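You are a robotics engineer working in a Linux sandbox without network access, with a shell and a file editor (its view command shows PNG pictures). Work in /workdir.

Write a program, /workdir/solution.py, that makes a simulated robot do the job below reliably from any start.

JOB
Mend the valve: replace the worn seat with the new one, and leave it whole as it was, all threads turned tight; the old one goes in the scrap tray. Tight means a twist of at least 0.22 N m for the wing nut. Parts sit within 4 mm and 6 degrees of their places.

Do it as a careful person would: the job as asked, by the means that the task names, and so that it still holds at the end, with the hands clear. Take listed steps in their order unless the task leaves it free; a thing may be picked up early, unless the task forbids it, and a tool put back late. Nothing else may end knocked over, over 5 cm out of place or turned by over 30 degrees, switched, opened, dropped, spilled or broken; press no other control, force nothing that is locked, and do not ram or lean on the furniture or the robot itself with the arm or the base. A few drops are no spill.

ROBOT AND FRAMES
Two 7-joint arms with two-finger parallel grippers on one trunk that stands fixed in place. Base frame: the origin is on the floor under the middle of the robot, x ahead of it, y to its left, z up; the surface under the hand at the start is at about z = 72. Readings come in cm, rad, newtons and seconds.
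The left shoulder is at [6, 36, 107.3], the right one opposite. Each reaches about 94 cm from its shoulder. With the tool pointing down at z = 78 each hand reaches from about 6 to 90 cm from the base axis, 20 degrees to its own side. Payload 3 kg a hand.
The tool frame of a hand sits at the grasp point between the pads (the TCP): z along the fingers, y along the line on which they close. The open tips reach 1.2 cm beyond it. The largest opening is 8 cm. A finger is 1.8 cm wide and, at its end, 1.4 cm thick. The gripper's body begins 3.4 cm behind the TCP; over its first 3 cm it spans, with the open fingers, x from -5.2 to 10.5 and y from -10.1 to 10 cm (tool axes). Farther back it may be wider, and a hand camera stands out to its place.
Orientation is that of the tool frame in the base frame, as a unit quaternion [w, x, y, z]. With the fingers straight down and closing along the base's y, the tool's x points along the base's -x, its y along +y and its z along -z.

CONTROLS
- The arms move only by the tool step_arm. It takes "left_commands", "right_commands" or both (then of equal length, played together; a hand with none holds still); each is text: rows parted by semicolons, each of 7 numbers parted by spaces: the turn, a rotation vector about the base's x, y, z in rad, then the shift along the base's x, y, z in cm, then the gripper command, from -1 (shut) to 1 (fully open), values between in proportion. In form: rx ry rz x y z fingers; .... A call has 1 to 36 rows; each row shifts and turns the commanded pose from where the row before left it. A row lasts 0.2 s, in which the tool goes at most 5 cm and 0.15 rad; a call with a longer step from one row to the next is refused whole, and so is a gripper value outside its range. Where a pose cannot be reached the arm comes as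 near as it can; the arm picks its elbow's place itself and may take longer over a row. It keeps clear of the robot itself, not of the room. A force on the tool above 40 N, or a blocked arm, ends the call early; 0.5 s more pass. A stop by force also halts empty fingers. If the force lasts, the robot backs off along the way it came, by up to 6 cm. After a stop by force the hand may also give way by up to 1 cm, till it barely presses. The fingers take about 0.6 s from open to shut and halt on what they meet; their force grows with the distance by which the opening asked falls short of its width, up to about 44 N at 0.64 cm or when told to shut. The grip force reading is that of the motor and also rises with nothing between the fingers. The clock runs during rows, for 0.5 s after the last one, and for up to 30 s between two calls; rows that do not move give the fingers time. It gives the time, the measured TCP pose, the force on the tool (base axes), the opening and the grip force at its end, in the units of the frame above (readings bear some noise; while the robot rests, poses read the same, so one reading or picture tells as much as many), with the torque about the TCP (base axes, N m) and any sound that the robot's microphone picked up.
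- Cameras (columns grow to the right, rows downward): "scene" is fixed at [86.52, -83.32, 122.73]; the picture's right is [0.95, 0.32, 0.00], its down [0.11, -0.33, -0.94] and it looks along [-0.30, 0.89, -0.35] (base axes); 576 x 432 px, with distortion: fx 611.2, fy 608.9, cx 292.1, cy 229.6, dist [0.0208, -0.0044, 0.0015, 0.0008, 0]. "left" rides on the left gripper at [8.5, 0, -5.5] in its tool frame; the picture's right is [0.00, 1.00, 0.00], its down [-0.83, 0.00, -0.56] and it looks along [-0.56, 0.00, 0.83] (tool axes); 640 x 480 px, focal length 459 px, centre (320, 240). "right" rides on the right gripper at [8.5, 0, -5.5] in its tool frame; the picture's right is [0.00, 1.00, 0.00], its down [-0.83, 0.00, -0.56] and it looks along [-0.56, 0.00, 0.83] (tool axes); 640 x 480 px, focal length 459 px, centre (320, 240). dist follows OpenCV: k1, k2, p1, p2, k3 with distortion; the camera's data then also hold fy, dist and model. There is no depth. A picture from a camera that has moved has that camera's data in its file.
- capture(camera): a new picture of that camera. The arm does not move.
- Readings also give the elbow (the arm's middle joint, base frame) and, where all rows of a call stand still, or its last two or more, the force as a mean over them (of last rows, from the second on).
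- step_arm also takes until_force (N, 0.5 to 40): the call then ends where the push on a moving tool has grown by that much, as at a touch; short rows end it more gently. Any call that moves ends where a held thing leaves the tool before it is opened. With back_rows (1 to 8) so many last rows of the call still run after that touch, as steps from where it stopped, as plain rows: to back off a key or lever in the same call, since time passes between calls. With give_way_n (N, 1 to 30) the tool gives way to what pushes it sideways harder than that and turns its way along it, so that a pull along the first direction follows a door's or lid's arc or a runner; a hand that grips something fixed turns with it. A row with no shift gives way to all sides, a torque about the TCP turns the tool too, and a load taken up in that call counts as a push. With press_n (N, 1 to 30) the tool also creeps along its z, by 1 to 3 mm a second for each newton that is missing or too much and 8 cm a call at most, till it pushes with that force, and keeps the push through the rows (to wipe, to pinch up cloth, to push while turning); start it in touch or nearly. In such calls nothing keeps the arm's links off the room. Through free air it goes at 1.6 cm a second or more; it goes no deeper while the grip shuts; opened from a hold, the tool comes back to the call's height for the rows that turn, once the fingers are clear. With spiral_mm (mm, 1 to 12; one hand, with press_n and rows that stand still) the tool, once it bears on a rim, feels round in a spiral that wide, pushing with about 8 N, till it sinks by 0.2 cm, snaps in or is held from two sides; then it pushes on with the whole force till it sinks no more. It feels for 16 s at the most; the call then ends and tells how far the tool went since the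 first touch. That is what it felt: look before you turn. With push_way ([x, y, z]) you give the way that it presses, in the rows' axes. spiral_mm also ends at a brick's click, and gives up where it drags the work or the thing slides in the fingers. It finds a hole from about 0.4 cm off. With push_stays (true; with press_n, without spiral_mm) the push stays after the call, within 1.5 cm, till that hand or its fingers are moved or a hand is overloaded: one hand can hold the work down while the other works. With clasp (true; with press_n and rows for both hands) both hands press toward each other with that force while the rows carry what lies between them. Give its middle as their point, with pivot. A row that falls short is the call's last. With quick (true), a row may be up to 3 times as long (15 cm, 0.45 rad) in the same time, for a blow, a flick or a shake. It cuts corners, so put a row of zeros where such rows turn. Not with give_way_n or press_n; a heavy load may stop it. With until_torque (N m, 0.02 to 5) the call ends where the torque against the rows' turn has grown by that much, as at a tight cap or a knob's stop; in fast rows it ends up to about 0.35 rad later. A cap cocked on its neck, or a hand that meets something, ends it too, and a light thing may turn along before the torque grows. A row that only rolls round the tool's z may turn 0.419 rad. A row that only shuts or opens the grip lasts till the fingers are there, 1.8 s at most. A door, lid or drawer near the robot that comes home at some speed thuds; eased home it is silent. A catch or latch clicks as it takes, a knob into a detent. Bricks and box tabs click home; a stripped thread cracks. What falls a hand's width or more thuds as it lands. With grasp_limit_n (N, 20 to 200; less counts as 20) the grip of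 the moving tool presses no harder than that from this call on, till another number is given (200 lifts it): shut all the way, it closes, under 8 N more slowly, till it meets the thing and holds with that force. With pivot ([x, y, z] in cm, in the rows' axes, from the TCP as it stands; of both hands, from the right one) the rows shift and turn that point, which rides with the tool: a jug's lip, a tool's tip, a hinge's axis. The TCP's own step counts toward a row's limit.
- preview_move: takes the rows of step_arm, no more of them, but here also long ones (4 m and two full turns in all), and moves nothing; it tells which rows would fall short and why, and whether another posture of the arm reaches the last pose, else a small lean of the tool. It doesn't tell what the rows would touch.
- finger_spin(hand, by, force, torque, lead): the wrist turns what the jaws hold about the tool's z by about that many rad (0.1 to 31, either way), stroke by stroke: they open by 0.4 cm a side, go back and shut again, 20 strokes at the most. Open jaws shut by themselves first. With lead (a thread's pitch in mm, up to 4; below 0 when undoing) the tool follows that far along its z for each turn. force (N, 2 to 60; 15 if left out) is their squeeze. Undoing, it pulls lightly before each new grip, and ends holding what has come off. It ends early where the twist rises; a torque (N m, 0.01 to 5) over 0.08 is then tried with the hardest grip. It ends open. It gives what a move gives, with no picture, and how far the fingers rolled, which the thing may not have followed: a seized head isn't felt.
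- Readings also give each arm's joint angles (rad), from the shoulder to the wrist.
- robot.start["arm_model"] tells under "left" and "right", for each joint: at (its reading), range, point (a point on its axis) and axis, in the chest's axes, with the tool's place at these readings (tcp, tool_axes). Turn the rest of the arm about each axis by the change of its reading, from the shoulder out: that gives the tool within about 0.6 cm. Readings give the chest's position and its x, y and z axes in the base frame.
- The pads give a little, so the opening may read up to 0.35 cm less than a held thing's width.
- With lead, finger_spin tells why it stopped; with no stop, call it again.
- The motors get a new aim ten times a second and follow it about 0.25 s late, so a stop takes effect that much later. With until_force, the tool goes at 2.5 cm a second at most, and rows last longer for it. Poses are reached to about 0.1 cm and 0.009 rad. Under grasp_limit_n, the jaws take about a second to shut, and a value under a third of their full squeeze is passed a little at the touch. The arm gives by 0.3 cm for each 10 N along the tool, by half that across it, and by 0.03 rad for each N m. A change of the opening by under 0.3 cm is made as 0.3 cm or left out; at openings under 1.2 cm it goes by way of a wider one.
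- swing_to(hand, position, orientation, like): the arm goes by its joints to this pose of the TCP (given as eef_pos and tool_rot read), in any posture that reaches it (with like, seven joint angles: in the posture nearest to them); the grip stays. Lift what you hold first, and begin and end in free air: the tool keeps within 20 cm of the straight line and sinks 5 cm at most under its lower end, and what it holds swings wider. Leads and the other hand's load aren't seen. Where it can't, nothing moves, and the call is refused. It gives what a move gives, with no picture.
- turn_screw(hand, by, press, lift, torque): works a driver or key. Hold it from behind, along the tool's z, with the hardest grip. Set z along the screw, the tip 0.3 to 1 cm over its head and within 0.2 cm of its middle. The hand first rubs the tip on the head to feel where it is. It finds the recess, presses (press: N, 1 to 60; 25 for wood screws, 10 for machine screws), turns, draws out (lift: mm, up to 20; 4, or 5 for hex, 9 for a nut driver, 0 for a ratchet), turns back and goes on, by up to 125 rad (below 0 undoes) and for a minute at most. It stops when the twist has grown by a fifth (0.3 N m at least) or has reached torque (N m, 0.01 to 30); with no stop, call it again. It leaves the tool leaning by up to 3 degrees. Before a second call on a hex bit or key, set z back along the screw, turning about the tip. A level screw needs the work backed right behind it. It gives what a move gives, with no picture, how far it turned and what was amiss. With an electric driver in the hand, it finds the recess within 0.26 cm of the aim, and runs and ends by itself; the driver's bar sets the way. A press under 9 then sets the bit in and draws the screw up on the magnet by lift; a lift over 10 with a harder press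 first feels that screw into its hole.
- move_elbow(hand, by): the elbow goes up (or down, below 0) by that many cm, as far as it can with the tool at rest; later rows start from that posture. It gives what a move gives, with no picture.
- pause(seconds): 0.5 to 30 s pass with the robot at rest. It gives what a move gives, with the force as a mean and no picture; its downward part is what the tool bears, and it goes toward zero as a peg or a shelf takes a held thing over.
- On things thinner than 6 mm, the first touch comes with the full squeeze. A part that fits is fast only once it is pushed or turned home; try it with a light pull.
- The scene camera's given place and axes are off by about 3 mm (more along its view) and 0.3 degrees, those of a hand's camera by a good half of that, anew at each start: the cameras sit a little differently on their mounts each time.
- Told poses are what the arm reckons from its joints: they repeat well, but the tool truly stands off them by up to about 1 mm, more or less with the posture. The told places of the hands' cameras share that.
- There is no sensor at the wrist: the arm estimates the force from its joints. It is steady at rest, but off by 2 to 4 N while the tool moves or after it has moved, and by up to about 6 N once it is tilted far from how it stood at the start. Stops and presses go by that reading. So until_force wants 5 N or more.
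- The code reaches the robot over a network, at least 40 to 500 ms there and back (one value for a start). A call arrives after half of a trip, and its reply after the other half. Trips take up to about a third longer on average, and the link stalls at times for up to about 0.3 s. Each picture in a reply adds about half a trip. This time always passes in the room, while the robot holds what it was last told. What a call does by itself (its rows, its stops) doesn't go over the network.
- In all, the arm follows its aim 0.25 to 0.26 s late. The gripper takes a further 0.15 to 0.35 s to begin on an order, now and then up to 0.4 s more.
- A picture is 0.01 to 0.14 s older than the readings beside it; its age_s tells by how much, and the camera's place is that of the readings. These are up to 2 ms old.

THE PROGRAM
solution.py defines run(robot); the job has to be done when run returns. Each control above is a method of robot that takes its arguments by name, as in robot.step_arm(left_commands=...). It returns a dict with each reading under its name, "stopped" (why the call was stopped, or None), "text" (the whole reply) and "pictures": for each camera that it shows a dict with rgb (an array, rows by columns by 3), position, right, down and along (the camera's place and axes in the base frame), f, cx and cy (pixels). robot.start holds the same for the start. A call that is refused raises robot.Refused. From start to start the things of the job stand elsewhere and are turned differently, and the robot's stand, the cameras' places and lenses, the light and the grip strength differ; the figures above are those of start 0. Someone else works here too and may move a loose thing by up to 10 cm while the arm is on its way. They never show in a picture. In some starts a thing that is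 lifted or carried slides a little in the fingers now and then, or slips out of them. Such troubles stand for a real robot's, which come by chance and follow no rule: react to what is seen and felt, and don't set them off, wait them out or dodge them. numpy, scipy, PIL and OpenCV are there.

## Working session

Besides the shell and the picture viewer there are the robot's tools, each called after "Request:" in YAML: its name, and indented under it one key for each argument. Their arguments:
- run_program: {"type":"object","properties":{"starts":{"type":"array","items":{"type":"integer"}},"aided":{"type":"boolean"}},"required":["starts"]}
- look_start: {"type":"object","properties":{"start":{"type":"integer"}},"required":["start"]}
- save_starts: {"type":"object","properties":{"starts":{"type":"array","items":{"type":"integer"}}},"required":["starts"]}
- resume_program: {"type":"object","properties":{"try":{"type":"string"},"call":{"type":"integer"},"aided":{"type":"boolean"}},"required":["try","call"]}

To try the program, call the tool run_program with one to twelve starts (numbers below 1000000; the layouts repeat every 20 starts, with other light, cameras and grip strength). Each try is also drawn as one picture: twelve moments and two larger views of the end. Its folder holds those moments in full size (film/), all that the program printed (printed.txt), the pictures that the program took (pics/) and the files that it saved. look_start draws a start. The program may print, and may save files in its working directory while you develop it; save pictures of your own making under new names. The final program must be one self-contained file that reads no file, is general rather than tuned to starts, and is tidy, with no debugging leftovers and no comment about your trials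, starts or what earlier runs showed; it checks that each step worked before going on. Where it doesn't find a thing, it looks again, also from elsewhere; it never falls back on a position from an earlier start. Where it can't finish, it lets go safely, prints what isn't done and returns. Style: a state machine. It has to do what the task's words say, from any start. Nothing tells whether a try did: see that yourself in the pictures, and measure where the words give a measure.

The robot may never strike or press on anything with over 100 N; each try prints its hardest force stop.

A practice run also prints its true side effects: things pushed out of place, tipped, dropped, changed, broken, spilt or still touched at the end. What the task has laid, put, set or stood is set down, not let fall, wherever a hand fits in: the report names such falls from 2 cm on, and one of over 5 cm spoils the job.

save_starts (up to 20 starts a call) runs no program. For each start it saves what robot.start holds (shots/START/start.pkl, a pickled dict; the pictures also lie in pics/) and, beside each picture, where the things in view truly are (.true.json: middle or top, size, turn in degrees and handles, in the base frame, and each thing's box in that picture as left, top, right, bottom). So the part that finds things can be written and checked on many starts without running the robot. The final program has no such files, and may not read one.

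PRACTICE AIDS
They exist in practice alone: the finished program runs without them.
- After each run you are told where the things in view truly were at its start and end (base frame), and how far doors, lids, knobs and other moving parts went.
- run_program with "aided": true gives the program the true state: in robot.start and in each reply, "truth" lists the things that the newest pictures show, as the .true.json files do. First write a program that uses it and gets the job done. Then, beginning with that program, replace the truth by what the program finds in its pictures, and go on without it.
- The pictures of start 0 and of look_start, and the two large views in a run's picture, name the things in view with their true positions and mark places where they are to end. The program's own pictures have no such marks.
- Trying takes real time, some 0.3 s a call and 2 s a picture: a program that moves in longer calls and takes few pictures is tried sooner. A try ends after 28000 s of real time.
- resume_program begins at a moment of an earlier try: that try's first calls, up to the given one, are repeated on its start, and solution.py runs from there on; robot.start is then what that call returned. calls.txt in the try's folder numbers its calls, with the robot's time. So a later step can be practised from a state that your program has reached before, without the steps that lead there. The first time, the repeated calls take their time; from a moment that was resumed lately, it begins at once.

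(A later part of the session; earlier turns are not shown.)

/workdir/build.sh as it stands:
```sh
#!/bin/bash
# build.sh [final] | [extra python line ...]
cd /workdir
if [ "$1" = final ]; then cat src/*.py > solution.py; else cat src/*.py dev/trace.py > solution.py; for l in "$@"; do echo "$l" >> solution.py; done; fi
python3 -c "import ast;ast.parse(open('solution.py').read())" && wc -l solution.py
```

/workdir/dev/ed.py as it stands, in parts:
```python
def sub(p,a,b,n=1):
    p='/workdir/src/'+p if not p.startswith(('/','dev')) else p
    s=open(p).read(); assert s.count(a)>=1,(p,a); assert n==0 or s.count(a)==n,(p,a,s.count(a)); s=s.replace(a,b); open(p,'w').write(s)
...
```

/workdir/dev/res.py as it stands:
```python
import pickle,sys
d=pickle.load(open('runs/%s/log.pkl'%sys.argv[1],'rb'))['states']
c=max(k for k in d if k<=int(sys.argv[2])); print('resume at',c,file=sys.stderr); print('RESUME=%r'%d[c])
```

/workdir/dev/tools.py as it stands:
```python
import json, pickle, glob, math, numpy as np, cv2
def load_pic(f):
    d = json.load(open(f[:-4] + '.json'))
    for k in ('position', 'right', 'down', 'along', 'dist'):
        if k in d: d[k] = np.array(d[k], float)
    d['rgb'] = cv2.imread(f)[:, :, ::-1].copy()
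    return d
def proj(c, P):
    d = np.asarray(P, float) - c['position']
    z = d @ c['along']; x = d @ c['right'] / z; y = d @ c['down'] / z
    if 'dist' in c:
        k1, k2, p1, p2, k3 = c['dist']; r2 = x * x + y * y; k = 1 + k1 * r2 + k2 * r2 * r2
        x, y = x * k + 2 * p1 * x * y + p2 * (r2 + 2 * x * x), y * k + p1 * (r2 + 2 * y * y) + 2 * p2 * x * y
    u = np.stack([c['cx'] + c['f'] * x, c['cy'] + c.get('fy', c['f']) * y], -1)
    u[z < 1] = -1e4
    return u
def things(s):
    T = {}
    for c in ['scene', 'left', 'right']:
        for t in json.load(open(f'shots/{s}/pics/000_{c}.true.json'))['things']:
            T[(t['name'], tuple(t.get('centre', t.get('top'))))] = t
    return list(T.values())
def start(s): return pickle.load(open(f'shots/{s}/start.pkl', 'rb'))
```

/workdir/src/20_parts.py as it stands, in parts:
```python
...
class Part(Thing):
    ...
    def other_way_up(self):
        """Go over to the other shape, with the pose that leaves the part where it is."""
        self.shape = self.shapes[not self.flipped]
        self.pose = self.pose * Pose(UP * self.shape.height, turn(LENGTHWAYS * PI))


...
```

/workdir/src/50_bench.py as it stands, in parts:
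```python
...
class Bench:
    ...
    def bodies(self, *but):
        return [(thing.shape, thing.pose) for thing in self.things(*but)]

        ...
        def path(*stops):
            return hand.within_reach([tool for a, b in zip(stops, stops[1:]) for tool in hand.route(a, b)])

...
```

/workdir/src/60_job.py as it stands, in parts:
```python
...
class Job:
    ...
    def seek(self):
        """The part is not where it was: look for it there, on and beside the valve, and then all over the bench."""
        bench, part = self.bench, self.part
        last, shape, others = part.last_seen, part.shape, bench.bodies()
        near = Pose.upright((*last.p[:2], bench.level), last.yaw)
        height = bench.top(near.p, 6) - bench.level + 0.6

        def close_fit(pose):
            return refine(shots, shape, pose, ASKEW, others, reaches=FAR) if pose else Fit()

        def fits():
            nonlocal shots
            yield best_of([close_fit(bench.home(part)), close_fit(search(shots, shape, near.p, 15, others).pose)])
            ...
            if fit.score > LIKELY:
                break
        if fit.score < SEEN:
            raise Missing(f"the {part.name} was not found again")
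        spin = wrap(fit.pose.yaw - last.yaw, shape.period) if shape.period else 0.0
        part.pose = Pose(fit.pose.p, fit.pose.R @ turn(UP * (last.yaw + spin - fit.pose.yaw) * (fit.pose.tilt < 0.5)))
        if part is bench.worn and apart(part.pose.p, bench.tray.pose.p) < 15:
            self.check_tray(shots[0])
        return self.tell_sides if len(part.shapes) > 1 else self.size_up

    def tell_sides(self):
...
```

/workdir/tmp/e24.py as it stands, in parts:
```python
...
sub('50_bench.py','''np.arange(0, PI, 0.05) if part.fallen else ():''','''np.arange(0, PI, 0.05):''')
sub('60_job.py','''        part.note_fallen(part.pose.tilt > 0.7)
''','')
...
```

```bash
cd /workdir && cat > tmp/e1.py <<'EOF'
import sys; sys.path.insert(0,'dev')
from ed import *
sub('60_job.py', '''        last, shape, others = part.last_seen, part.shape, bench.bodies()
''', '''        shape = part.shape = part.shapes[0]
        last, others = part.last_seen, bench.bodies()
''')
sub('60_job.py', '''        return self.tell_sides if len(part.shapes) > 1 else self.size_up
''', '''        if part is bench.cover and part.pose.tilt > 2.5:
            part.other_way_up()
        return self.tell_sides if len(part.shapes) > 1 and part is not bench.cover else self.size_up
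''')
EOF
python3 tmp/e1.py && ./build.sh "$(python3 dev/res.py 031_start54 120)" "STOP_IF=lambda s,st: st.__name__=='locate' and s.part.name=='stem guide'"
```

```text
2266 solution.pyresume at 120
```

Request:
resume_program:
  try: "031_start54"
  call: 120
  aided: true

```text
start 54: the program ran to its end; ended at 434 s after 47 calls; force stops 0; side effects: none; picture: runs/032_start54/film.png
truly, at the start (base frame, cm): new seat middle [59.0, -9.5, 72.8], turned 106.0 degrees; valve barrel middle [70.6, -4.2, 79.0], turned -45.0 degrees; stem guide middle [70.6, -4.2, 82.0], turned -45.0 degrees; outlet cover middle [70.6, -4.2, 84.9], turned -45.0 degrees; wing nut middle [66.0, 0.5, 84.3], turned -45.0 degrees; wing nut middle [75.3, -8.8, 84.3], turned -45.0 degrees; scrap top [49.4, 10.8, 72.4], turned -66.0 degrees; leaflet middle [83.1, 20.7, 85.3], turned -55.0 degrees; scrap tray middle [49.4, 10.8, 73.2], turned -66.0 degrees
truly, at the end (base frame, cm): new seat middle [58.9, -9.4, 72.8], turned 106.0 degrees; valve poppet middle [70.6, -4.2, 80.5], turned -45.0 degrees; valve barrel middle [70.6, -4.2, 79.0], turned -45.0 degrees; stem guide middle [70.7, -4.2, 82.0], turned -45.0 degrees; outlet cover middle [43.7, -4.2, 74.6], turned -45.0 degrees; wing nut middle [65.0, 12.8, 73.2], turned -51.0 degrees; wing nut middle [64.0, -20.0, 73.2], turned -16.0 degrees; scrap top [49.4, 10.8, 72.4], turned -66.0 degrees; scrap tray middle [49.4, 10.8, 73.2], turned -66.0 degrees
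cpu 231 s, clock 433, calls 47, troubles 0 [c47]
```

```bash
cd /workdir && cut -c1-200 runs/032_start54/trace.txt | grep -v "^      c" 
```

```text
== c0 t0 choose  
== c0 t0 seek cover 
    search c4 2 shots 0.38 [65.01,-20.27,71.97] yaw137 tilt0.0
    search c6 1 shots 0.21 [59.13,-14.59,71.97] yaw137 tilt0.0
    search c6 1 shots 0.44 [81.99,4.12,77.17] yaw-54 tilt165.1
    search c8 1 shots 0.29 [60.01,-19.63,71.97] yaw138 tilt0.0
    search c8 1 shots 0.40 [63.08,-17.3,77.17] yaw-38 tilt179.2
    search c10 1 shots 0.20 [72.02,-10.74,71.97] yaw45 tilt0.0
    search c10 1 shots 0.29 [72.2,-5.15,77.17] yaw134 tilt171.8
    search c12 1 shots 0.28 [82.42,-0.34,71.97] yaw125 tilt0.0
    search c12 1 shots 0.36 [81.43,1.05,77.17] yaw125 tilt178.7
    search c14 1 shots 0.20 [51.35,14.97,71.97] yaw114 tilt0.0
    search c14 1 shots 0.46 [78.98,9.3,77.17] yaw-56 tilt166.3
    search c16 1 shots 0.45 [69.68,-14.41,71.97] yaw136 tilt0.0
    search c16 1 shots 0.77 [63.21,-17.27,77.17] yaw-43 tilt177.8
    seek score 0.83
== c20 t380 size_up cover 
Found: cover askew FLIPPED [63.03,-17.36,71.97] yaw-43 tilt0.0 uvz[4.0,-14.6,-0.0] cpu230 [63.0,-17.4,74.6] [([63.2,-17.3,74.6],-43.0,180)]
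== c20 t380 choose cover 
== c20 t380 locate cover bench
    sight c22 cover 0.88 [63.13,-17.36,71.95] yaw-43 tilt0.7 d[0.1,0.0,-0.02] [([63.2,-17.3,74.6],-43.0,180)]
== c23 t384 grasp cover bench
== c25 t390 lift cover bench
== c26 t392 turn_over cover bench
    hold c29 cover 0.82 [0.15,-0.03,4.48] d[0.11,-0.03,-0.27] rot[-0.5,0.2,-0.2] [([47.9,0.3,104.0],0.0,90)]
== c35 t412 carry cover bench
    hold c37 cover 0.84 [0.18,-0.02,3.19] d[0.17,-0.01,-0.33] rot[0.1,-0.0,0.0] [([43.6,-4.2,81.8],-45.0,0)]
    clutter 17
== c37 t416 carry cover bench
    hold c39 cover 0.73 [0.05,-0.03,3.28] d[-0.13,-0.0,0.09] rot[-0.0,-2.9,0.0] [([56.5,-21.1,81.6],-45.0,0)]
    clutter 24
== c39 t420 carry cover bench
    hold c41 cover 0.77 [0.04,-0.02,3.23] d[-0.01,0.01,-0.05] rot[-0.1,0.5,-0.0] [([43.7,-4.2,81.5],-45.0,3)]
== c42 t424 set_down cover bench
== c43 t428 release cover bench
    sight c47 cover 0.82 [43.61,-4.29,72.02] yaw-45 tilt0.0 d[-0.12,0.02,0.05] [([43.7,-4.2,74.6],-45.0,0)]
== c47 t433 choose cover bench
== c47 t433 locate stem guide bench
cpu 231 s,clock 433,calls 47,troubles 0
```

```bash
cd /workdir && ./build.sh "$(python3 dev/res.py 031_start49 78)" "STOP_IF=lambda s,st: st.__name__=='locate' and s.part.name=='first wing nut'"
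```

```text
2266 solution.pyresume at 78
```

Request:
resume_program:
  try: "031_start49"
  call: 78
  aided: true

```text
start 49: the program ran to its end; ended at 240 s after 21 calls; force stops 0; side effects: none; picture: runs/033_start49/film.png
truly, at the start (base frame, cm): new seat middle [53.3, 49.3, 72.8], turned 66.0 degrees; valve barrel middle [62.9, 42.0, 79.0], turned 0.0 degrees; outlet cover middle [62.9, 42.0, 84.9], turned 0.0 degrees; wing nut middle [56.3, 42.0, 84.3], turned 0.0 degrees; wing nut middle [69.5, 42.0, 84.3], turned 0.0 degrees; scrap top [45.6, 29.6, 72.4], turned -34.0 degrees; leaflet middle [59.5, 69.2, 85.3], turned -3.0 degrees; scrap tray middle [45.6, 29.6, 73.2], turned -34.0 degrees
truly, at the end (base frame, cm): valve barrel middle [62.9, 42.0, 79.0], turned 0.0 degrees; outlet cover middle [62.9, 42.0, 84.9], turned 0.0 degrees; wing nut middle [56.3, 42.0, 84.3], turned 0.0 degrees; wing nut middle [58.3, 25.4, 73.2], turned -155.0 degrees; scrap top [45.6, 29.6, 72.4], turned -34.0 degrees; scrap tray middle [45.6, 29.6, 73.2], turned -34.0 degrees; leaflet middle [59.5, 69.2, 85.3], turned -3.0 degrees
cpu 8 s, clock 240, calls 21, troubles 1 [c21]
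```

```bash
cd /workdir && cut -c1-220 runs/033_start49/trace.txt | grep -v "^      c"; ./build.sh "$(python3 dev/res.py 031_start44 436)" "STOP_IF=lambda s,st: st.__name__=='locate' and s.goal=='valve'"
```

```text
== c0 t0 choose  
== c0 t0 locate second wing nut bench
    sight c2 second wing nut 0.65 [69.46,30.12,73.01] yaw101 tilt91.8 d[0.09,0.02,-0.0] [([56.3,42.0,84.3],0.0,0),([70.7,30.4,72.9],-80.0,90)]
== c3 t204 grasp second wing nut bench
== c5 t209 lift second wing nut bench
== c6 t211 carry second wing nut bench
    hold c8 second wing nut 0.02 [1.12,-0.01,1.45] d[0.0,0.0,0.0] rot[0.0,0.0,0.0] [([56.3,42.0,84.3],0.0,0),([69.4,25.2,79.6],-119.0,45)]
    clutter 0
== c9 t219 set_down second wing nut bench
    hold c11 second wing nut 0.02 [1.12,-0.01,1.45] d[0.0,0.0,0.0] rot[0.0,0.0,0.0] [([56.3,42.0,84.3],0.0,0),([69.3,25.3,73.5],-119.0,44)]
Trouble: the second wing nut met something on its way down.
== c11 t222 back_off second wing nut bench
== c12 t226 carry second wing nut bench
    hold c14 second wing nut 0.04 [1.12,-0.01,1.45] d[0.0,0.0,0.0] rot[0.0,0.0,0.0] [([56.3,42.0,84.3],0.0,0),([59.3,25.4,79.5],-146.0,41)]
    clutter 0
== c15 t230 set_down second wing nut bench
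    hold c17 second wing nut 0.04 [1.12,-0.01,1.45] d[0.0,0.0,0.0] rot[0.0,0.0,0.0] [([56.3,42.0,84.3],0.0,0),([59.3,25.4,73.5],-146.0,41)]
== c17 t234 release second wing nut bench
    sight c21 second wing nut 0.55 [58.21,25.38,72.07] yaw24 tilt0.0 d[-0.09,0.52,0.0] [([56.3,42.0,84.3],0.0,0),([58.3,25.4,73.2],-155.0,0)]
== c21 t240 choose second wing nut bench
== c21 t240 locate first wing nut bench
cpu 8 s,clock 240,calls 21,troubles 1
2266 solution.pyresume at 436
```

Request:
resume_program:
  try: "031_start44"
  call: 436
  aided: true

```text
start 44: the program ran to its end; ended at 971 s after 28 calls; force stops 0; side effects: none; picture: runs/034_start44/film.png
truly, at the start (base frame, cm): new seat middle [64.1, -26.7, 72.8], turned 23.0 degrees; valve barrel middle [70.6, -18.3, 79.0], turned -45.0 degrees; stem guide middle [70.6, -18.3, 82.0], turned -45.0 degrees; outlet cover middle [70.6, -18.3, 84.9], turned -45.0 degrees; wing nut middle [66.0, -13.6, 84.3], turned -45.0 degrees; wing nut middle [75.3, -23.0, 84.3], turned -45.0 degrees; scrap top [55.5, -5.6, 72.4], turned -31.0 degrees; scrap tray middle [55.5, -5.6, 73.2], turned -31.0 degrees
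truly, at the end (base frame, cm): new seat middle [70.6, -18.3, 77.3], turned 55.0 degrees; valve barrel middle [70.7, -18.3, 79.0], turned -49.0 degrees; stem guide middle [70.8, -18.3, 82.0], turned -47.0 degrees; outlet cover middle [70.7, -18.4, 84.9], turned -45.0 degrees; wing nut middle [66.0, -13.6, 84.3], turned -171.0 degrees; wing nut middle [60.6, -38.3, 73.2], turned -170.0 degrees; worn seat middle [55.7, -5.6, 73.2], turned -31.0 degrees; scrap top [55.4, -5.6, 72.4], turned -30.0 degrees; scrap tray middle [55.4, -5.6, 73.2], turned -30.0 degrees; leaflet middle [88.3, -8.5, 85.3], turned -48.0 degrees
cpu 17 s, clock 970, calls 28, troubles 1 [c28]
```

```bash
cd /workdir && cut -c1-220 runs/034_start44/trace.txt | grep -v "^      c"
```

```text
== c0 t0 choose  
== c0 t0 seek second wing nut 
    search c4 2 shots 0.35 [80.71,-32.32,72.04] yaw8 tilt0.0
    seek score 0.65
== c4 t919 size_up second wing nut 
Found: second wing nut askew [80.7,-32.87,72.94] yaw176 tilt90.6 uvz[17.4,-3.1,0.9] cpu9 [80.8,-31.6,72.9] [([66.0,-13.6,84.3],-171.0,0),([80.8,-31.5,72.9],176.0,90)]
== c4 t919 choose second wing nut 
== c4 t919 locate second wing nut bench
    sight c6 second wing nut 0.59 [80.7,-32.89,72.94] yaw175 tilt90.2 d[-0.0,-0.01,-0.0] [([66.0,-13.6,84.3],-171.0,0),([80.8,-31.5,72.9],176.0,90)]
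== c7 t933 grasp second wing nut bench
== c9 t938 lift second wing nut bench
== c10 t940 carry second wing nut bench
    hold c12 second wing nut 0.46 [1.76,0.04,-0.78] d[-0.02,0.04,-0.89] rot[-16.1,4.8,-67.0] [([66.0,-13.6,84.3],-171.0,0),([71.6,-46.8,80.4],-112.0,12)]
    clutter 0
== c13 t946 set_down second wing nut bench
    hold c15 second wing nut 0.14 [1.76,0.04,-0.78] d[0.0,0.0,0.0] rot[0.0,0.0,0.0] [([66.0,-13.6,84.3],-171.0,0),([71.3,-46.1,73.4],180.0,7)]
Trouble: the second wing nut met something on its way down.
== c15 t950 back_off second wing nut bench
== c16 t953 carry second wing nut bench
    hold c18 second wing nut 0.12 [1.76,0.04,-0.78] d[0.0,0.0,0.0] rot[0.0,0.0,0.0] [([66.0,-13.6,84.3],-171.0,0),([61.1,-38.3,80.1],-171.0,22)]
    clutter 0
== c19 t957 set_down second wing nut bench
    hold c21 second wing nut 0.41 [1.96,0.03,-0.39] d[0.2,-0.0,0.38] rot[-2.0,5.1,-34.3] [([66.0,-13.6,84.3],-171.0,0),([61.0,-38.3,73.8],-170.0,22)]
== c21 t961 release second wing nut bench
== c24 t966 choose second wing nut bench
== c24 t966 seek second wing nut bench
    search c28 1 shots 0.55 [60.56,-38.4,72.04] yaw9 tilt0.0
    seek score 0.56
== c28 t970 size_up second wing nut bench
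Found: second wing nut bench [60.56,-38.39,72.04] yaw-171 tilt0.0 uvz[7.0,-21.3,-0.0] cpu1 [60.6,-38.4,73.3] [([66.0,-13.6,84.3],-171.0,0),([60.6,-38.3,73.2],-170.0,0)]
== c28 t970 choose second wing nut bench
== c28 t970 locate second wing nut valve
cpu 17 s,clock 970,calls 28,troubles 1
```

```bash
cd /workdir && export OMP_NUM_THREADS=1 && ./build.sh && timeout 500 python3 dev/plan.py 1 7 1 13 2>&1 | cut -c1-260 | tail -20
```

```text
2264 solution.py
7 9s new seat>nearer[l p-0.50 c1.6 uv[0, 0]]
1 2s 
13 2s 
```

```bash
cd /workdir && ./build.sh "DROPS=dict(p=0.3, seed=5, rows=(0,6))"
```

```text
2265 solution.py
```

Request:
run_program:
  starts: [47,32,33,34,35,36,37,38,39,42,46,48]
  aided: true

```text
start 47: the program ran to its end; ended at 984 s after 427 calls; force stops 0; side effects: none; picture: runs/035_start47/film.png
truly, at the start (base frame, cm): new seat middle [84.9, -1.7, 72.8], turned -144.0 degrees; valve barrel middle [74.2, -7.7, 79.0], turned -45.0 degrees; stem guide middle [74.2, -7.7, 82.0], turned -45.0 degrees; outlet cover middle [74.2, -7.7, 84.9], turned -45.0 degrees; wing nut middle [69.5, -3.0, 84.3], turned -45.0 degrees; wing nut middle [78.8, -12.4, 84.3], turned -45.0 degrees; scrap top [59.0, 11.8, 72.4], turned -57.0 degrees; scrap tray middle [59.0, 11.8, 73.2], turned -57.0 degrees
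truly, at the end (base frame, cm): new seat middle [74.2, -7.7, 77.3], turned 157.0 degrees; valve barrel middle [74.2, -7.7, 79.0], turned -47.0 degrees; stem guide middle [74.2, -7.7, 82.0], turned -43.0 degrees; outlet cover middle [74.1, -7.8, 84.9], turned -45.0 degrees; wing nut middle [69.5, -3.0, 84.3], turned 157.0 degrees; wing nut middle [78.8, -12.4, 84.3], turned 131.0 degrees; worn seat middle [59.4, 12.0, 73.2], turned 14.0 degrees; scrap top [59.0, 11.8, 72.4], turned -57.0 degrees
The valve has its new seat, both nuts are tight, and the worn seat is in the scrap tray. [c426]
cpu 30 s, clock 984, calls 427, troubles 3 [c427]

start 32: the program ran to its end; ended at 1256 s after 470 calls; force stops 0; side effects: none; picture: runs/035_start32/film.png
truly, at the start (base frame, cm): new seat middle [67.0, -12.1, 72.8], turned 162.0 degrees; valve barrel middle [70.6, -4.2, 79.0], turned -45.0 degrees; stem guide middle [70.6, -4.2, 82.0], turned -45.0 degrees; outlet cover middle [70.6, -4.2, 84.9], turned -45.0 degrees; wing nut middle [66.0, 0.5, 84.3], turned -45.0 degrees; wing nut middle [75.3, -8.8, 84.3], turned -45.0 degrees; scrap top [49.9, 1.3, 72.4], turned -13.0 degrees
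truly, at the end (base frame, cm): valve barrel middle [70.7, -4.1, 79.0], turned -45.0 degrees; stem guide middle [70.8, -4.1, 82.0], turned -46.0 degrees; outlet cover middle [70.7, -4.2, 84.9], turned -45.0 degrees; wing nut middle [66.0, 0.5, 84.3], turned 157.0 degrees; wing nut middle [75.3, -8.8, 84.3], turned 134.0 degrees; worn seat middle [50.1, 1.5, 73.2], turned -3.0 degrees; scrap top [49.9, 1.3, 72.4], turned -13.0 degrees
The valve has its new seat, both nuts are tight, and the worn seat is in the scrap tray. [c469]
cpu 124 s, clock 1256, calls 470, troubles 6 [c470]

start 33: the program ran to its end; ended at 1167 s after 493 calls; force stops 0; side effects: none; picture: runs/035_start33/film.png
truly, at the start (base frame, cm): new seat middle [69.8, -17.7, 72.8], turned 130.0 degrees; valve barrel middle [70.6, -4.2, 79.0], turned -45.0 degrees; stem guide middle [70.6, -4.2, 82.0], turned -45.0 degrees; outlet cover middle [70.6, -4.2, 84.9], turned -45.0 degrees; wing nut middle [66.0, 0.5, 84.3], turned -45.0 degrees; wing nut middle [75.3, -8.8, 84.3], turned -45.0 degrees; scrap top [56.5, 5.6, 72.4], turned -45.0 degrees; leaflet middle [85.8, 16.9, 85.3], turned -61.0 degrees; scrap tray middle [56.5, 5.6, 73.2], turned -45.0 degrees
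truly, at the end (base frame, cm): valve barrel middle [70.7, -4.2, 79.0], turned -45.0 degrees; stem guide middle [70.7, -4.3, 82.0], turned -46.0 degrees; outlet cover middle [70.6, -4.2, 84.9], turned -45.0 degrees; wing nut middle [66.0, 0.5, 84.3], turned -27.0 degrees; wing nut middle [75.3, -8.8, 84.3], turned 142.0 degrees; worn seat middle [56.3, 5.4, 73.2], turned -42.0 degrees; scrap top [56.5, 5.6, 72.4], turned -45.0 degrees
The valve has its new seat, both nuts are tight, and the worn seat is in the scrap tray. [c492]
cpu 46 s, clock 1167, calls 493, troubles 6 [c493]

start 34: the program ran to its end; ended at 969 s after 459 calls; force stops 0; side effects: none; picture: runs/035_start34/film.png
truly, at the start (base frame, cm): new seat middle [59.0, -9.5, 72.8], turned 106.0 degrees; valve barrel middle [70.6, -4.2, 79.0], turned -45.0 degrees; stem guide middle [70.6, -4.2, 82.0], turned -45.0 degrees; outlet cover middle [70.6, -4.2, 84.9], turned -45.0 degrees; wing nut middle [66.0, 0.5, 84.3], turned -45.0 degrees; wing nut middle [75.3, -8.8, 84.3], turned -45.0 degrees; scrap top [49.4, 10.8, 72.4], turned -66.0 degrees; scrap tray middle [49.4, 10.8, 73.2], turned -66.0 degrees; leaflet middle [83.1, 20.7, 85.3], turned -55.0 degrees
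truly, at the end (base frame, cm): new seat middle [70.7, -4.2, 77.3], turned 80.0 degrees; valve barrel middle [70.6, -4.2, 79.0], turned -87.0 degrees; stem guide middle [70.6, -4.2, 82.0], turned -47.0 degrees; outlet cover middle [70.7, -4.2, 84.9], turned -45.0 degrees; wing nut middle [66.0, 0.5, 84.3], turned -24.0 degrees; wing nut middle [75.3, -8.8, 84.3], turned -61.0 degrees; worn seat middle [49.4, 10.9, 73.2], turned -66.0 degrees; scrap top [49.4, 10.8, 72.4], turned -67.0 degrees
The valve has its new seat, both nuts are tight, and the worn seat is in the scrap tray. [c458]
cpu 23 s, clock 969, calls 459, troubles 6 [c459]

start 35: the program ran to its end; ended at 695 s after 233 calls; force stops 0; side effects: none; picture: runs/035_start35/film.png
truly, at the start (base frame, cm): new seat middle [75.0, -15.4, 72.8], turned -28.0 degrees; valve barrel middle [67.1, -7.7, 79.0], turned -45.0 degrees; stem guide middle [67.1, -7.7, 82.0], turned -45.0 degrees; outlet cover middle [67.1, -7.7, 84.9], turned -45.0 degrees; wing nut middle [62.4, -3.0, 84.3], turned -45.0 degrees; wing nut middle [71.8, -12.4, 84.3], turned -45.0 degrees; scrap top [51.4, -0.3, 72.4], turned -44.0 degrees; scrap tray middle [51.4, -0.3, 73.2], turned -44.0 degrees; leaflet middle [84.7, 13.5, 85.3], turned -43.0 degrees
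truly, at the end (base frame, cm): new seat middle [75.0, -15.4, 72.8], turned -28.0 degrees; valve barrel middle [67.1, -7.7, 79.0], turned -45.0 degrees; stem guide middle [67.1, -7.7, 82.0], turned -45.0 degrees; outlet cover middle [67.1, -7.7, 84.9], turned -45.0 degrees; wing nut middle [76.8, -40.5, 72.9], turned -167.0 degrees; wing nut middle [57.1, -18.3, 73.2], turned 8.0 degrees; scrap top [50.7, -0.6, 72.4], turned -44.0 degrees
Not done: the fingers met something over the first wing nut; the new seat is not in its place; the first wing nut is not in its place; the second wing nut is not in its place; the worn seat is not in the scrap tray. [c232]
cpu 243 s, clock 695, calls 233, troubles 9 [c233]

start 36: the program ran to its end; ended at 964 s after 446 calls; force stops 0; side effects: none; picture: runs/035_start36/film.png
truly, at the start (base frame, cm): new seat middle [73.6, -6.3, 72.8], turned 129.0 degrees; valve barrel middle [63.6, -11.2, 79.0], turned -45.0 degrees; stem guide middle [63.6, -11.2, 82.0], turned -45.0 degrees; outlet cover middle [63.6, -11.2, 84.9], turned -45.0 degrees; wing nut middle [58.9, -6.6, 84.3], turned -45.0 degrees; wing nut middle [68.2, -15.9, 84.3], turned -45.0 degrees; scrap top [47.1, 3.5, 72.4], turned -53.0 degrees; leaflet middle [76.9, 13.9, 85.3], turned -41.0 degrees; scrap tray middle [47.1, 3.5, 73.2], turned -53.0 degrees
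truly, at the end (base frame, cm): new seat middle [63.6, -11.3, 77.3], turned 145.0 degrees; valve barrel middle [63.5, -11.2, 79.0], turned -44.0 degrees; stem guide middle [63.6, -11.2, 82.0], turned 47.0 degrees; outlet cover middle [63.5, -11.3, 84.9], turned -45.0 degrees; wing nut middle [58.9, -6.6, 84.3], turned 155.0 degrees; wing nut middle [68.2, -15.9, 84.3], turned 128.0 degrees; worn seat middle [47.2, 3.6, 73.2], turned -62.0 degrees; scrap top [47.1, 3.5, 72.4], turned -53.0 degrees
The valve has its new seat, both nuts are tight, and the worn seat is in the scrap tray. [c445]
cpu 26 s, clock 964, calls 446, troubles 5 [c446]

start 37: the program ran to its end; ended at 480 s after 211 calls; force stops 0; side effects: none; picture: runs/035_start37/film.png
truly, at the start (base frame, cm): new seat middle [55.6, -9.1, 72.8], turned 51.0 degrees; valve barrel middle [67.1, -7.7, 79.0], turned -45.0 degrees; stem guide middle [67.1, -7.7, 82.0], turned -45.0 degrees; outlet cover middle [67.1, -7.7, 84.9], turned -45.0 degrees; wing nut middle [62.4, -3.0, 84.3], turned -45.0 degrees; wing nut middle [71.8, -12.4, 84.3], turned -45.0 degrees; scrap top [44.6, 4.3, 72.4], turned -34.0 degrees; leaflet middle [75.0, 13.5, 85.3], turned -41.0 degrees; scrap tray middle [44.6, 4.3, 73.2], turned -34.0 degrees
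truly, at the end (base frame, cm): new seat middle [50.1, -6.8, 72.8], turned -36.0 degrees; valve poppet middle [55.9, -25.7, 73.2], turned -4.0 degrees; valve barrel middle [43.5, -10.8, 74.5], turned -49.0 degrees; stem guide middle [53.8, -11.6, 73.0], turned -30.0 degrees; outlet cover middle [68.9, -30.1, 74.6], turned -15.0 degrees; wing nut middle [47.2, -21.4, 73.2], turned -18.0 degrees; wing nut middle [79.5, -19.4, 73.2], turned 120.0 degrees; worn seat middle [67.1, -7.7, 77.3], turned -45.0 degrees; scrap top [44.6, 4.3, 72.4], turned -34.0 degrees
Not done: there is no room for the poppet; the new seat is not in its place; the poppet is not in its place; the barrel is not in its place; the stem guide is not in its place; the cover is not in its place; the first wing nut is not in its place; the second wing nut is not in its place; the worn seat is not in the scrap tray. [c210]
cpu 51 s, clock 480, calls 211, troubles 12 [c211]

start 38: the program ran to its end; ended at 712 s after 269 calls; force stops 0; side effects: cv barrel on the floor; picture: runs/035_start38/film.png
truly, at the start (base frame, cm): new seat middle [79.0, -18.5, 72.8], turned -109.0 degrees; valve barrel middle [70.6, -4.2, 79.0], turned -45.0 degrees; stem guide middle [70.6, -4.2, 82.0], turned -45.0 degrees; outlet cover middle [70.6, -4.2, 84.9], turned -45.0 degrees; wing nut middle [66.0, 0.5, 84.3], turned -45.0 degrees; wing nut middle [75.3, -8.8, 84.3], turned -45.0 degrees; scrap top [57.3, 11.4, 72.4], turned -80.0 degrees; scrap tray middle [57.3, 11.4, 73.2], turned -80.0 degrees; leaflet middle [84.7, 17.7, 85.3], turned -32.0 degrees
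truly, at the end (base frame, cm): new seat middle [79.0, -18.5, 72.8], turned -109.0 degrees; valve poppet middle [70.6, -4.2, 80.5], turned -45.0 degrees; stem guide middle [62.7, -11.1, 73.0], turned -45.0 degrees; outlet cover middle [48.1, -10.6, 74.6], turned -45.0 degrees; wing nut middle [66.0, -20.1, 73.2], turned -91.0 degrees; wing nut middle [59.9, -15.4, 73.2], turned 68.0 degrees; worn seat middle [70.6, -4.2, 77.3], turned -45.0 degrees; scrap top [57.3, 11.4, 72.4], turned -80.0 degrees
Not done: the barrel was not found again; the new seat is not in its place; the barrel is not in its place; the stem guide is not in its place; the cover is not in its place; the first wing nut is not in its place; the second wing nut is not in its place; the worn seat is not in the scrap tray. [c268]
cpu 260 s, clock 712, calls 269, troubles 6 [c269]

start 39: the program ran to its end; ended at 1075 s after 476 calls; force stops 1, the hardest at 45 N; side effects: none; picture: runs/035_start39/film.png
truly, at the start (base frame, cm): new seat middle [78.9, -22.0, 72.8], turned 146.0 degrees; valve barrel middle [70.6, -11.2, 79.0], turned -45.0 degrees; stem guide middle [70.6, -11.2, 82.0], turned -45.0 degrees; outlet cover middle [70.6, -11.2, 84.9], turned -45.0 degrees; wing nut middle [66.0, -6.6, 84.3], turned -45.0 degrees; wing nut middle [75.3, -15.9, 84.3], turned -45.0 degrees; scrap top [53.6, 4.3, 72.4], turned -73.0 degrees; scrap tray middle [53.6, 4.3, 73.2], turned -73.0 degrees; leaflet middle [84.1, 9.9, 85.3], turned -45.0 degrees
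truly, at the end (base frame, cm): valve barrel middle [70.6, -11.2, 79.0], turned -46.0 degrees; stem guide middle [70.7, -11.2, 82.0], turned -46.0 degrees; outlet cover middle [70.7, -11.2, 84.9], turned -45.0 degrees; wing nut middle [66.0, -6.6, 84.3], turned 145.0 degrees; wing nut middle [75.3, -15.9, 84.3], turned -50.0 degrees; worn seat middle [53.5, 4.0, 73.2], turned -73.0 degrees; scrap top [53.6, 4.3, 72.4], turned -73.0 degrees
The valve has its new seat, both nuts are tight, and the worn seat is in the scrap tray. [c475]
cpu 226 s, clock 1075, calls 476, troubles 6 [c476]

start 42: the program ran to its end; ended at 1483 s after 616 calls; force stops 0; side effects: none; picture: runs/035_start42/film.png
truly, at the start (base frame, cm): new seat middle [55.7, -16.2, 72.8], turned -113.0 degrees; valve barrel middle [70.6, -11.2, 79.0], turned -45.0 degrees; stem guide middle [70.6, -11.2, 82.0], turned -45.0 degrees; outlet cover middle [70.6, -11.2, 84.9], turned -45.0 degrees; wing nut middle [66.0, -6.6, 84.3], turned -45.0 degrees; wing nut middle [75.3, -15.9, 84.3], turned -45.0 degrees; scrap top [49.8, 4.0, 72.4], turned -56.0 degrees; scrap tray middle [49.8, 4.0, 73.2], turned -56.0 degrees; leaflet middle [92.8, 0.9, 85.3], turned -58.0 degrees
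truly, at the end (base frame, cm): valve barrel middle [70.6, -11.3, 79.0], turned -69.0 degrees; stem guide middle [70.7, -11.4, 82.0], turned -47.0 degrees; outlet cover middle [70.7, -11.4, 84.9], turned -45.0 degrees; wing nut middle [66.0, -6.6, 84.3], turned -33.0 degrees; wing nut middle [75.3, -15.9, 84.3], turned -55.0 degrees; worn seat middle [49.8, 4.0, 73.2], turned -64.0 degrees; scrap top [49.8, 4.0, 72.4], turned -56.0 degrees
The valve has its new seat, both nuts are tight, and the worn seat is in the scrap tray. [c615]
cpu 437 s, clock 1483, calls 616, troubles 13 [c616]

start 46: the program ran to its end; ended at 696 s after 196 calls; force stops 0; side effects: none; picture: runs/035_start46/film.png
truly, at the start (base frame, cm): new seat middle [72.3, 6.4, 72.8], turned -169.0 degrees; valve barrel middle [70.6, -4.2, 79.0], turned -45.0 degrees; stem guide middle [70.6, -4.2, 82.0], turned -45.0 degrees; outlet cover middle [70.6, -4.2, 84.9], turned -45.0 degrees; wing nut middle [66.0, 0.5, 84.3], turned -45.0 degrees; wing nut middle [75.3, -8.8, 84.3], turned -45.0 degrees; scrap top [53.9, 0.3, 72.4], turned -83.0 degrees; scrap tray middle [53.9, 0.3, 73.2], turned -83.0 degrees; leaflet middle [84.2, 23.1, 85.3], turned -51.0 degrees
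truly, at the end (base frame, cm): new seat middle [72.3, 6.4, 72.8], turned -169.0 degrees; valve poppet middle [70.6, -4.2, 80.5], turned -45.0 degrees; valve barrel middle [70.6, -4.2, 79.0], turned -45.0 degrees; stem guide middle [70.6, -4.2, 82.0], turned -45.0 degrees; outlet cover middle [75.2, -11.3, 83.2], turned 13.0 degrees; wing nut middle [58.4, -10.3, 73.2], turned 3.0 degrees; wing nut middle [63.0, -17.0, 73.2], turned -100.0 degrees; scrap top [53.9, 0.3, 72.4], turned -83.0 degrees
Not done: no hand can get at the cover; the new seat is not in its place; the cover is not in its place; the first wing nut is not in its place; the second wing nut is not in its place; the worn seat is not in the scrap tray. [c195]
cpu 1344 s, clock 696, calls 196, troubles 9 [c196]

start 48: the program ran to its end; ended at 569 s after 242 calls; force stops 0; side effects: none; picture: runs/035_start48/film.png
truly, at the start (base frame, cm): new seat middle [70.7, -21.2, 72.8], turned -151.0 degrees; valve barrel middle [63.6, -11.2, 79.0], turned -45.0 degrees; stem guide middle [63.6, -11.2, 82.0], turned -45.0 degrees; outlet cover middle [63.6, -11.2, 84.9], turned -45.0 degrees; wing nut middle [58.9, -6.6, 84.3], turned -45.0 degrees; wing nut middle [68.2, -15.9, 84.3], turned -45.0 degrees; leaflet middle [82.0, 8.5, 85.3], turned -40.0 degrees; scrap tray middle [48.7, -2.5, 73.2], turned -46.0 degrees
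truly, at the end (base frame, cm): new seat middle [73.6, -25.3, 72.8], turned -143.0 degrees; valve poppet middle [63.6, -11.2, 80.5], turned -45.0 degrees; valve barrel middle [63.6, -11.2, 79.0], turned -45.0 degrees; stem guide middle [69.1, -22.5, 73.0], turned -122.0 degrees; outlet cover middle [66.5, -34.6, 74.6], turned -15.0 degrees; wing nut middle [55.1, -24.1, 73.2], turned -1.0 degrees; wing nut middle [49.5, -19.7, 73.2], turned -13.0 degrees
Not done: the fingers met something over the stem guide; the new seat is not in its place; the stem guide is not in its place; the cover is not in its place; the first wing nut is not in its place; the second wing nut is not in its place; the worn seat is not in the scrap tray. [c241]
cpu 31 s, clock 569, calls 242, troubles 9 [c242]
```

```bash
cd /workdir && for s in 35 37 38 46 48; do echo "--- $s"; grep -n "Made slip\|Found\|Trouble\|Sides" runs/035_start$s/trace.txt | cut -c1-230 | head -24; done
```

```text
--- 35
121:Made slip: first wing nut to bench at row 5 of 19,foot [-8.3,2.6,14.8]
124:Trouble: the first wing nut slipped out of the fingers.
135:Found: first wing nut askew [59.07,4.44,72.95] yaw-162 tilt89.7 uvz[-14.2,2.9,0.9] cpu49 [58.7,5.6,73.0] [([58.8,5.6,72.9],-161.0,90),([57.1,-18.3,73.2],8.0,0)]
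164:Found: first wing nut askew [73.91,-30.62,72.95] yaw-153 tilt90.5 uvz[21.1,-11.3,0.9] cpu10 [73.3,-29.5,72.9] [([73.4,-29.6,72.9],-153.0,90),([57.1,-18.3,73.2],8.0,0)]
173:Trouble: the fingers did not get the first wing nut.
211:Found: first wing nut askew [76.43,-39.2,72.97] yaw-167 tilt90.7 uvz[29.0,-15.6,0.9] cpu111 [76.7,-40.4,72.9] [([76.8,-40.5,72.9],-167.0,90),([57.1,-18.3,73.2],8.0,0)]
219:Trouble: the fingers met something over the first wing nut.
231:Found: first wing nut askew [76.45,-39.2,72.98] yaw13 tilt92.0 uvz[29.0,-15.6,0.9] cpu9 [76.8,-40.4,72.9] [([76.8,-40.5,72.9],-167.0,90),([57.1,-18.3,73.2],8.0,0)]
239:Trouble: the fingers met something over the first wing nut.
251:Found: first wing nut askew [76.46,-39.2,72.98] yaw13 tilt92.4 uvz[29.0,-15.6,0.9] cpu9 [76.8,-40.4,72.9] [([76.8,-40.5,72.9],-167.0,90),([57.1,-18.3,73.2],8.0,0)]
259:Trouble: the fingers met something over the first wing nut.
271:Found: first wing nut askew [76.47,-39.19,72.95] yaw14 tilt90.6 uvz[29.0,-15.6,0.9] cpu9 [76.8,-40.4,72.9] [([76.8,-40.5,72.9],-167.0,90),([57.1,-18.3,73.2],8.0,0)]
279:Trouble: the fingers met something over the first wing nut.
291:Found: first wing nut askew [76.43,-39.15,72.95] yaw13 tilt90.7 uvz[28.9,-15.6,0.9] cpu9 [76.7,-40.4,72.9] [([76.8,-40.5,72.9],-167.0,90),([57.1,-18.3,73.2],8.0,0)]
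299:Trouble: the fingers met something over the first wing nut.
311:Found: first wing nut askew [76.48,-39.21,73.0] yaw13 tilt91.1 uvz[29.0,-15.6,0.9] cpu10 [76.8,-40.4,73.0] [([76.8,-40.5,72.9],-167.0,90),([57.1,-18.3,73.2],8.0,0)]
319:Trouble: the fingers met something over the first wing nut.
331:Found: first wing nut askew [76.45,-39.2,73.0] yaw13 tilt90.9 uvz[29.0,-15.6,0.9] cpu9 [76.7,-40.4,73.0] [([76.8,-40.5,72.9],-167.0,90),([57.1,-18.3,73.2],8.0,0)]
339:Trouble: the fingers met something over the first wing nut.
--- 37
66:Made slip: second wing nut to bench at row 0 of 6,foot [6.6,-0.0,14.8]
69:Trouble: the second wing nut slipped out of the fingers.
80:Found: second wing nut askew [71.74,-12.34,83.9] yaw-0 tilt0.0 uvz[6.6,0.0,11.9] cpu7 [71.7,-12.3,85.2] [([62.4,-3.0,84.3],-45.0,0),([71.8,-12.4,85.1],0.0,0)]
193:Made slip: stem guide to bench at row 5 of 9,foot [-5.4,-12.1,9.7]
197:Trouble: the stem guide slipped out of the fingers.
210:Sides: stem guide up 0.83 down 0.50 [([53.8,-11.6,73.0],-30.0,0)]
212:Found: stem guide bench [53.78,-11.6,72.0] yaw-31 tilt0.0 uvz[-6.6,-12.2,-0.0] cpu3 [53.8,-11.6,73.0] [([53.8,-11.6,73.0],-30.0,0)]
246:Made slip: poppet to bench at row 5 of 9,foot [-10.0,2.2,12.1]
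250:Trouble: the poppet slipped out of the fingers.
261:Found: poppet askew [61.7,3.36,73.97] yaw169 tilt103.1 uvz[-11.6,4.0,2.0] cpu6 [62.3,6.4,73.2] [([62.3,6.5,73.2],-3.0,103)]
276:Trouble: the poppet sits so in the fingers that the hand lacks room there.
280:Trouble: there is no room for the poppet.
284:Trouble: there is no room for the poppet.
288:Trouble: there is no room for the poppet.
292:Trouble: there is no room for the poppet.
296:Trouble: there is no room for the poppet.
300:Trouble: there is no room for the poppet.
304:Trouble: there is no room for the poppet.
308:Trouble: there is no room for the poppet.
--- 38
66:Made slip: second wing nut to bench at row 4 of 14,foot [5.2,-4.5,14.8]
70:Trouble: the second wing nut slipped out of the fingers.
101:Found: second wing nut askew [60.53,-24.11,73.0] yaw-3 tilt90.4 uvz[7.0,-21.3,0.9] cpu134 [60.5,-25.4,73.0] [([66.0,0.5,84.3],-45.0,0),([60.4,-25.4,72.9],-4.0,90)]
219:Made slip: stem guide to bench at row 5 of 6,foot [-1.0,-10.0,7.0]
222:Trouble: the stem guide slipped out of the fingers.
235:Sides: stem guide up 0.87 down 0.51 [([62.6,-11.1,73.0],-46.0,0)]
237:Found: stem guide bench [62.74,-11.12,72.06] yaw-48 tilt0.0 uvz[-0.7,-10.6,-0.0] cpu3 [62.7,-11.1,73.1] [([62.6,-11.1,73.0],-46.0,0)]
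249:Made slip: barrel to bench at row 3 of 13,foot [-4.8,-2.9,13.5]
255:Trouble: the barrel slipped out of the fingers.
292:Found: barrel askew [68.71,-1.66,74.74] yaw-134 tilt71.8 uvz[-3.2,0.3,2.7] cpu30 [67.0,0.0,75.5] [([31.5,27.9,2.8],20.0,90)]
296:Trouble: no hand can get at the barrel.
332:Trouble: the barrel was not found again.
364:Trouble: the barrel was not found again.
--- 46
120:Made slip: first wing nut to bench at row 4 of 8,foot [-4.5,-11.6,14.8]
124:Trouble: the first wing nut slipped out of the fingers.
135:Found: first wing nut bench [58.44,-10.29,72.04] yaw3 tilt0.0 uvz[-4.4,-13.0,-0.0] cpu1 [58.4,-10.3,73.3] [([58.4,-10.3,73.2],3.0,0),([63.0,-17.0,73.2],-100.0,0)]
147:Made slip: cover to bench at row 4 of 13,foot [6.2,-1.3,14.4]
150:Trouble: the cover slipped out of the fingers.
187:Found: cover askew [95.58,-29.8,77.24] yaw45 tilt91.4 uvz[35.7,-0.6,5.2] cpu433 [97.4,-31.6,77.2] [([75.2,-11.3,83.2],13.0,75)]
191:Trouble: no hand can get at the cover.
203:Found: cover askew [95.61,-29.84,77.3] yaw45 tilt90.6 uvz[35.8,-0.6,5.3] cpu174 [97.5,-31.7,77.3] [([75.2,-11.3,83.2],13.0,75)]
207:Trouble: no hand can get at the cover.
219:Found: cover askew [96.76,-31.01,76.5] yaw45 tilt68.7 uvz[37.4,-0.6,4.5] cpu170 [98.5,-32.7,77.4] [([75.2,-11.3,83.2],13.0,75)]
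223:Trouble: no hand can get at the cover.
235:Found: cover askew [98.28,-27.99,75.37] yaw45 tilt90.3 uvz[36.3,2.6,3.3] cpu176 [100.1,-29.8,75.4] [([75.2,-11.3,83.2],13.0,75)]
239:Trouble: no hand can get at the cover.
251:Found: cover askew [93.31,-26.46,76.41] yaw45 tilt75.1 uvz[31.7,0.2,4.4] cpu170 [95.1,-28.2,77.1] [([75.2,-11.3,83.2],13.0,75)]
255:Trouble: no hand can get at the cover.
276:Found: cover askew FLIPPED [111.72,-28.38,72.4] yaw-45 tilt11.6 uvz[46.1,11.8,0.4] cpu202 [111.3,-28.8,74.9] [([75.2,-11.3,83.2],13.0,75)]
280:Trouble: no hand can get at the cover.
290:Found: cover askew [114.53,-28.1,73.52] yaw-46 tilt28.5 uvz[47.9,14.0,1.5] cpu7 [113.6,-28.9,75.8] [([75.2,-11.3,83.2],13.0,75)]
294:Trouble: no hand can get at the cover.
--- 48
121:Made slip: first wing nut to bench at row 5 of 8,foot [2.1,-13.1,8.9]
125:Trouble: the first wing nut slipped out of the fingers.
136:Found: first wing nut bench [55.2,-23.92,72.09] yaw-1 tilt0.0 uvz[3.1,-15.0,-0.0] cpu1 [55.2,-23.9,73.4] [([55.1,-24.1,73.2],-1.0,0),([49.5,-19.7,73.2],-13.0,0)]
170:Made slip: stem guide to bench at row 3 of 10,foot [8.6,-0.4,14.7]
173:Trouble: the stem guide slipped out of the fingers.
186:Sides: stem guide up 0.77 down 0.47 [([69.1,-22.5,73.0],-122.0,0)]
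188:Found: stem guide askew [69.13,-22.39,72.09] yaw-34 tilt0.0 uvz[11.9,-4.1,-0.0] cpu3 [69.1,-22.4,73.1] [([69.1,-22.5,73.0],-122.0,0)]
196:Trouble: the fingers met something over the stem guide.
210:Sides: stem guide up 0.79 down 0.48 [([69.1,-22.5,73.0],-122.0,0)]
212:Found: stem guide askew [69.15,-22.43,72.09] yaw-34 tilt0.0 uvz[11.9,-4.1,-0.0] cpu3 [69.2,-22.4,73.1] [([69.1,-22.5,73.0],-122.0,0)]
220:Trouble: the fingers met something over the stem guide.
234:Sides: stem guide up 0.77 down 0.46 [([69.1,-22.5,73.0],-122.0,0)]
236:Found: stem guide askew [69.15,-22.41,72.09] yaw56 tilt0.0 uvz[11.9,-4.1,-0.0] cpu3 [69.2,-22.4,73.1] [([69.1,-22.5,73.0],-122.0,0)]
244:Trouble: the fingers met something over the stem guide.
258:Sides: stem guide up 0.78 down 0.46 [([69.1,-22.5,73.0],-122.0,0)]
260:Found: stem guide askew [69.15,-22.4,72.09] yaw146 tilt0.0 uvz[11.9,-4.1,-0.0] cpu3 [69.2,-22.4,73.1] [([69.1,-22.5,73.0],-122.0,0)]
268:Trouble: the fingers met something over the stem guide.
282:Sides: stem guide up 0.78 down 0.47 [([69.1,-22.5,73.0],-122.0,0)]
284:Found: stem guide askew [69.15,-22.4,72.09] yaw146 tilt0.0 uvz[11.9,-4.1,-0.0] cpu3 [69.2,-22.4,73.1] [([69.1,-22.5,73.0],-122.0,0)]
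292:Trouble: the fingers met something over the stem guide.
306:Sides: stem guide up 0.78 down 0.46 [([69.1,-22.5,73.0],-122.0,0)]
308:Found: stem guide askew [69.14,-22.43,72.09] yaw-124 tilt0.0 uvz[11.9,-4.1,-0.0] cpu3 [69.1,-22.4,73.1] [([69.1,-22.5,73.0],-122.0,0)]
316:Trouble: the fingers met something over the stem guide.
330:Sides: stem guide up 0.78 down 0.47 [([69.1,-22.5,73.0],-122.0,0)]
```

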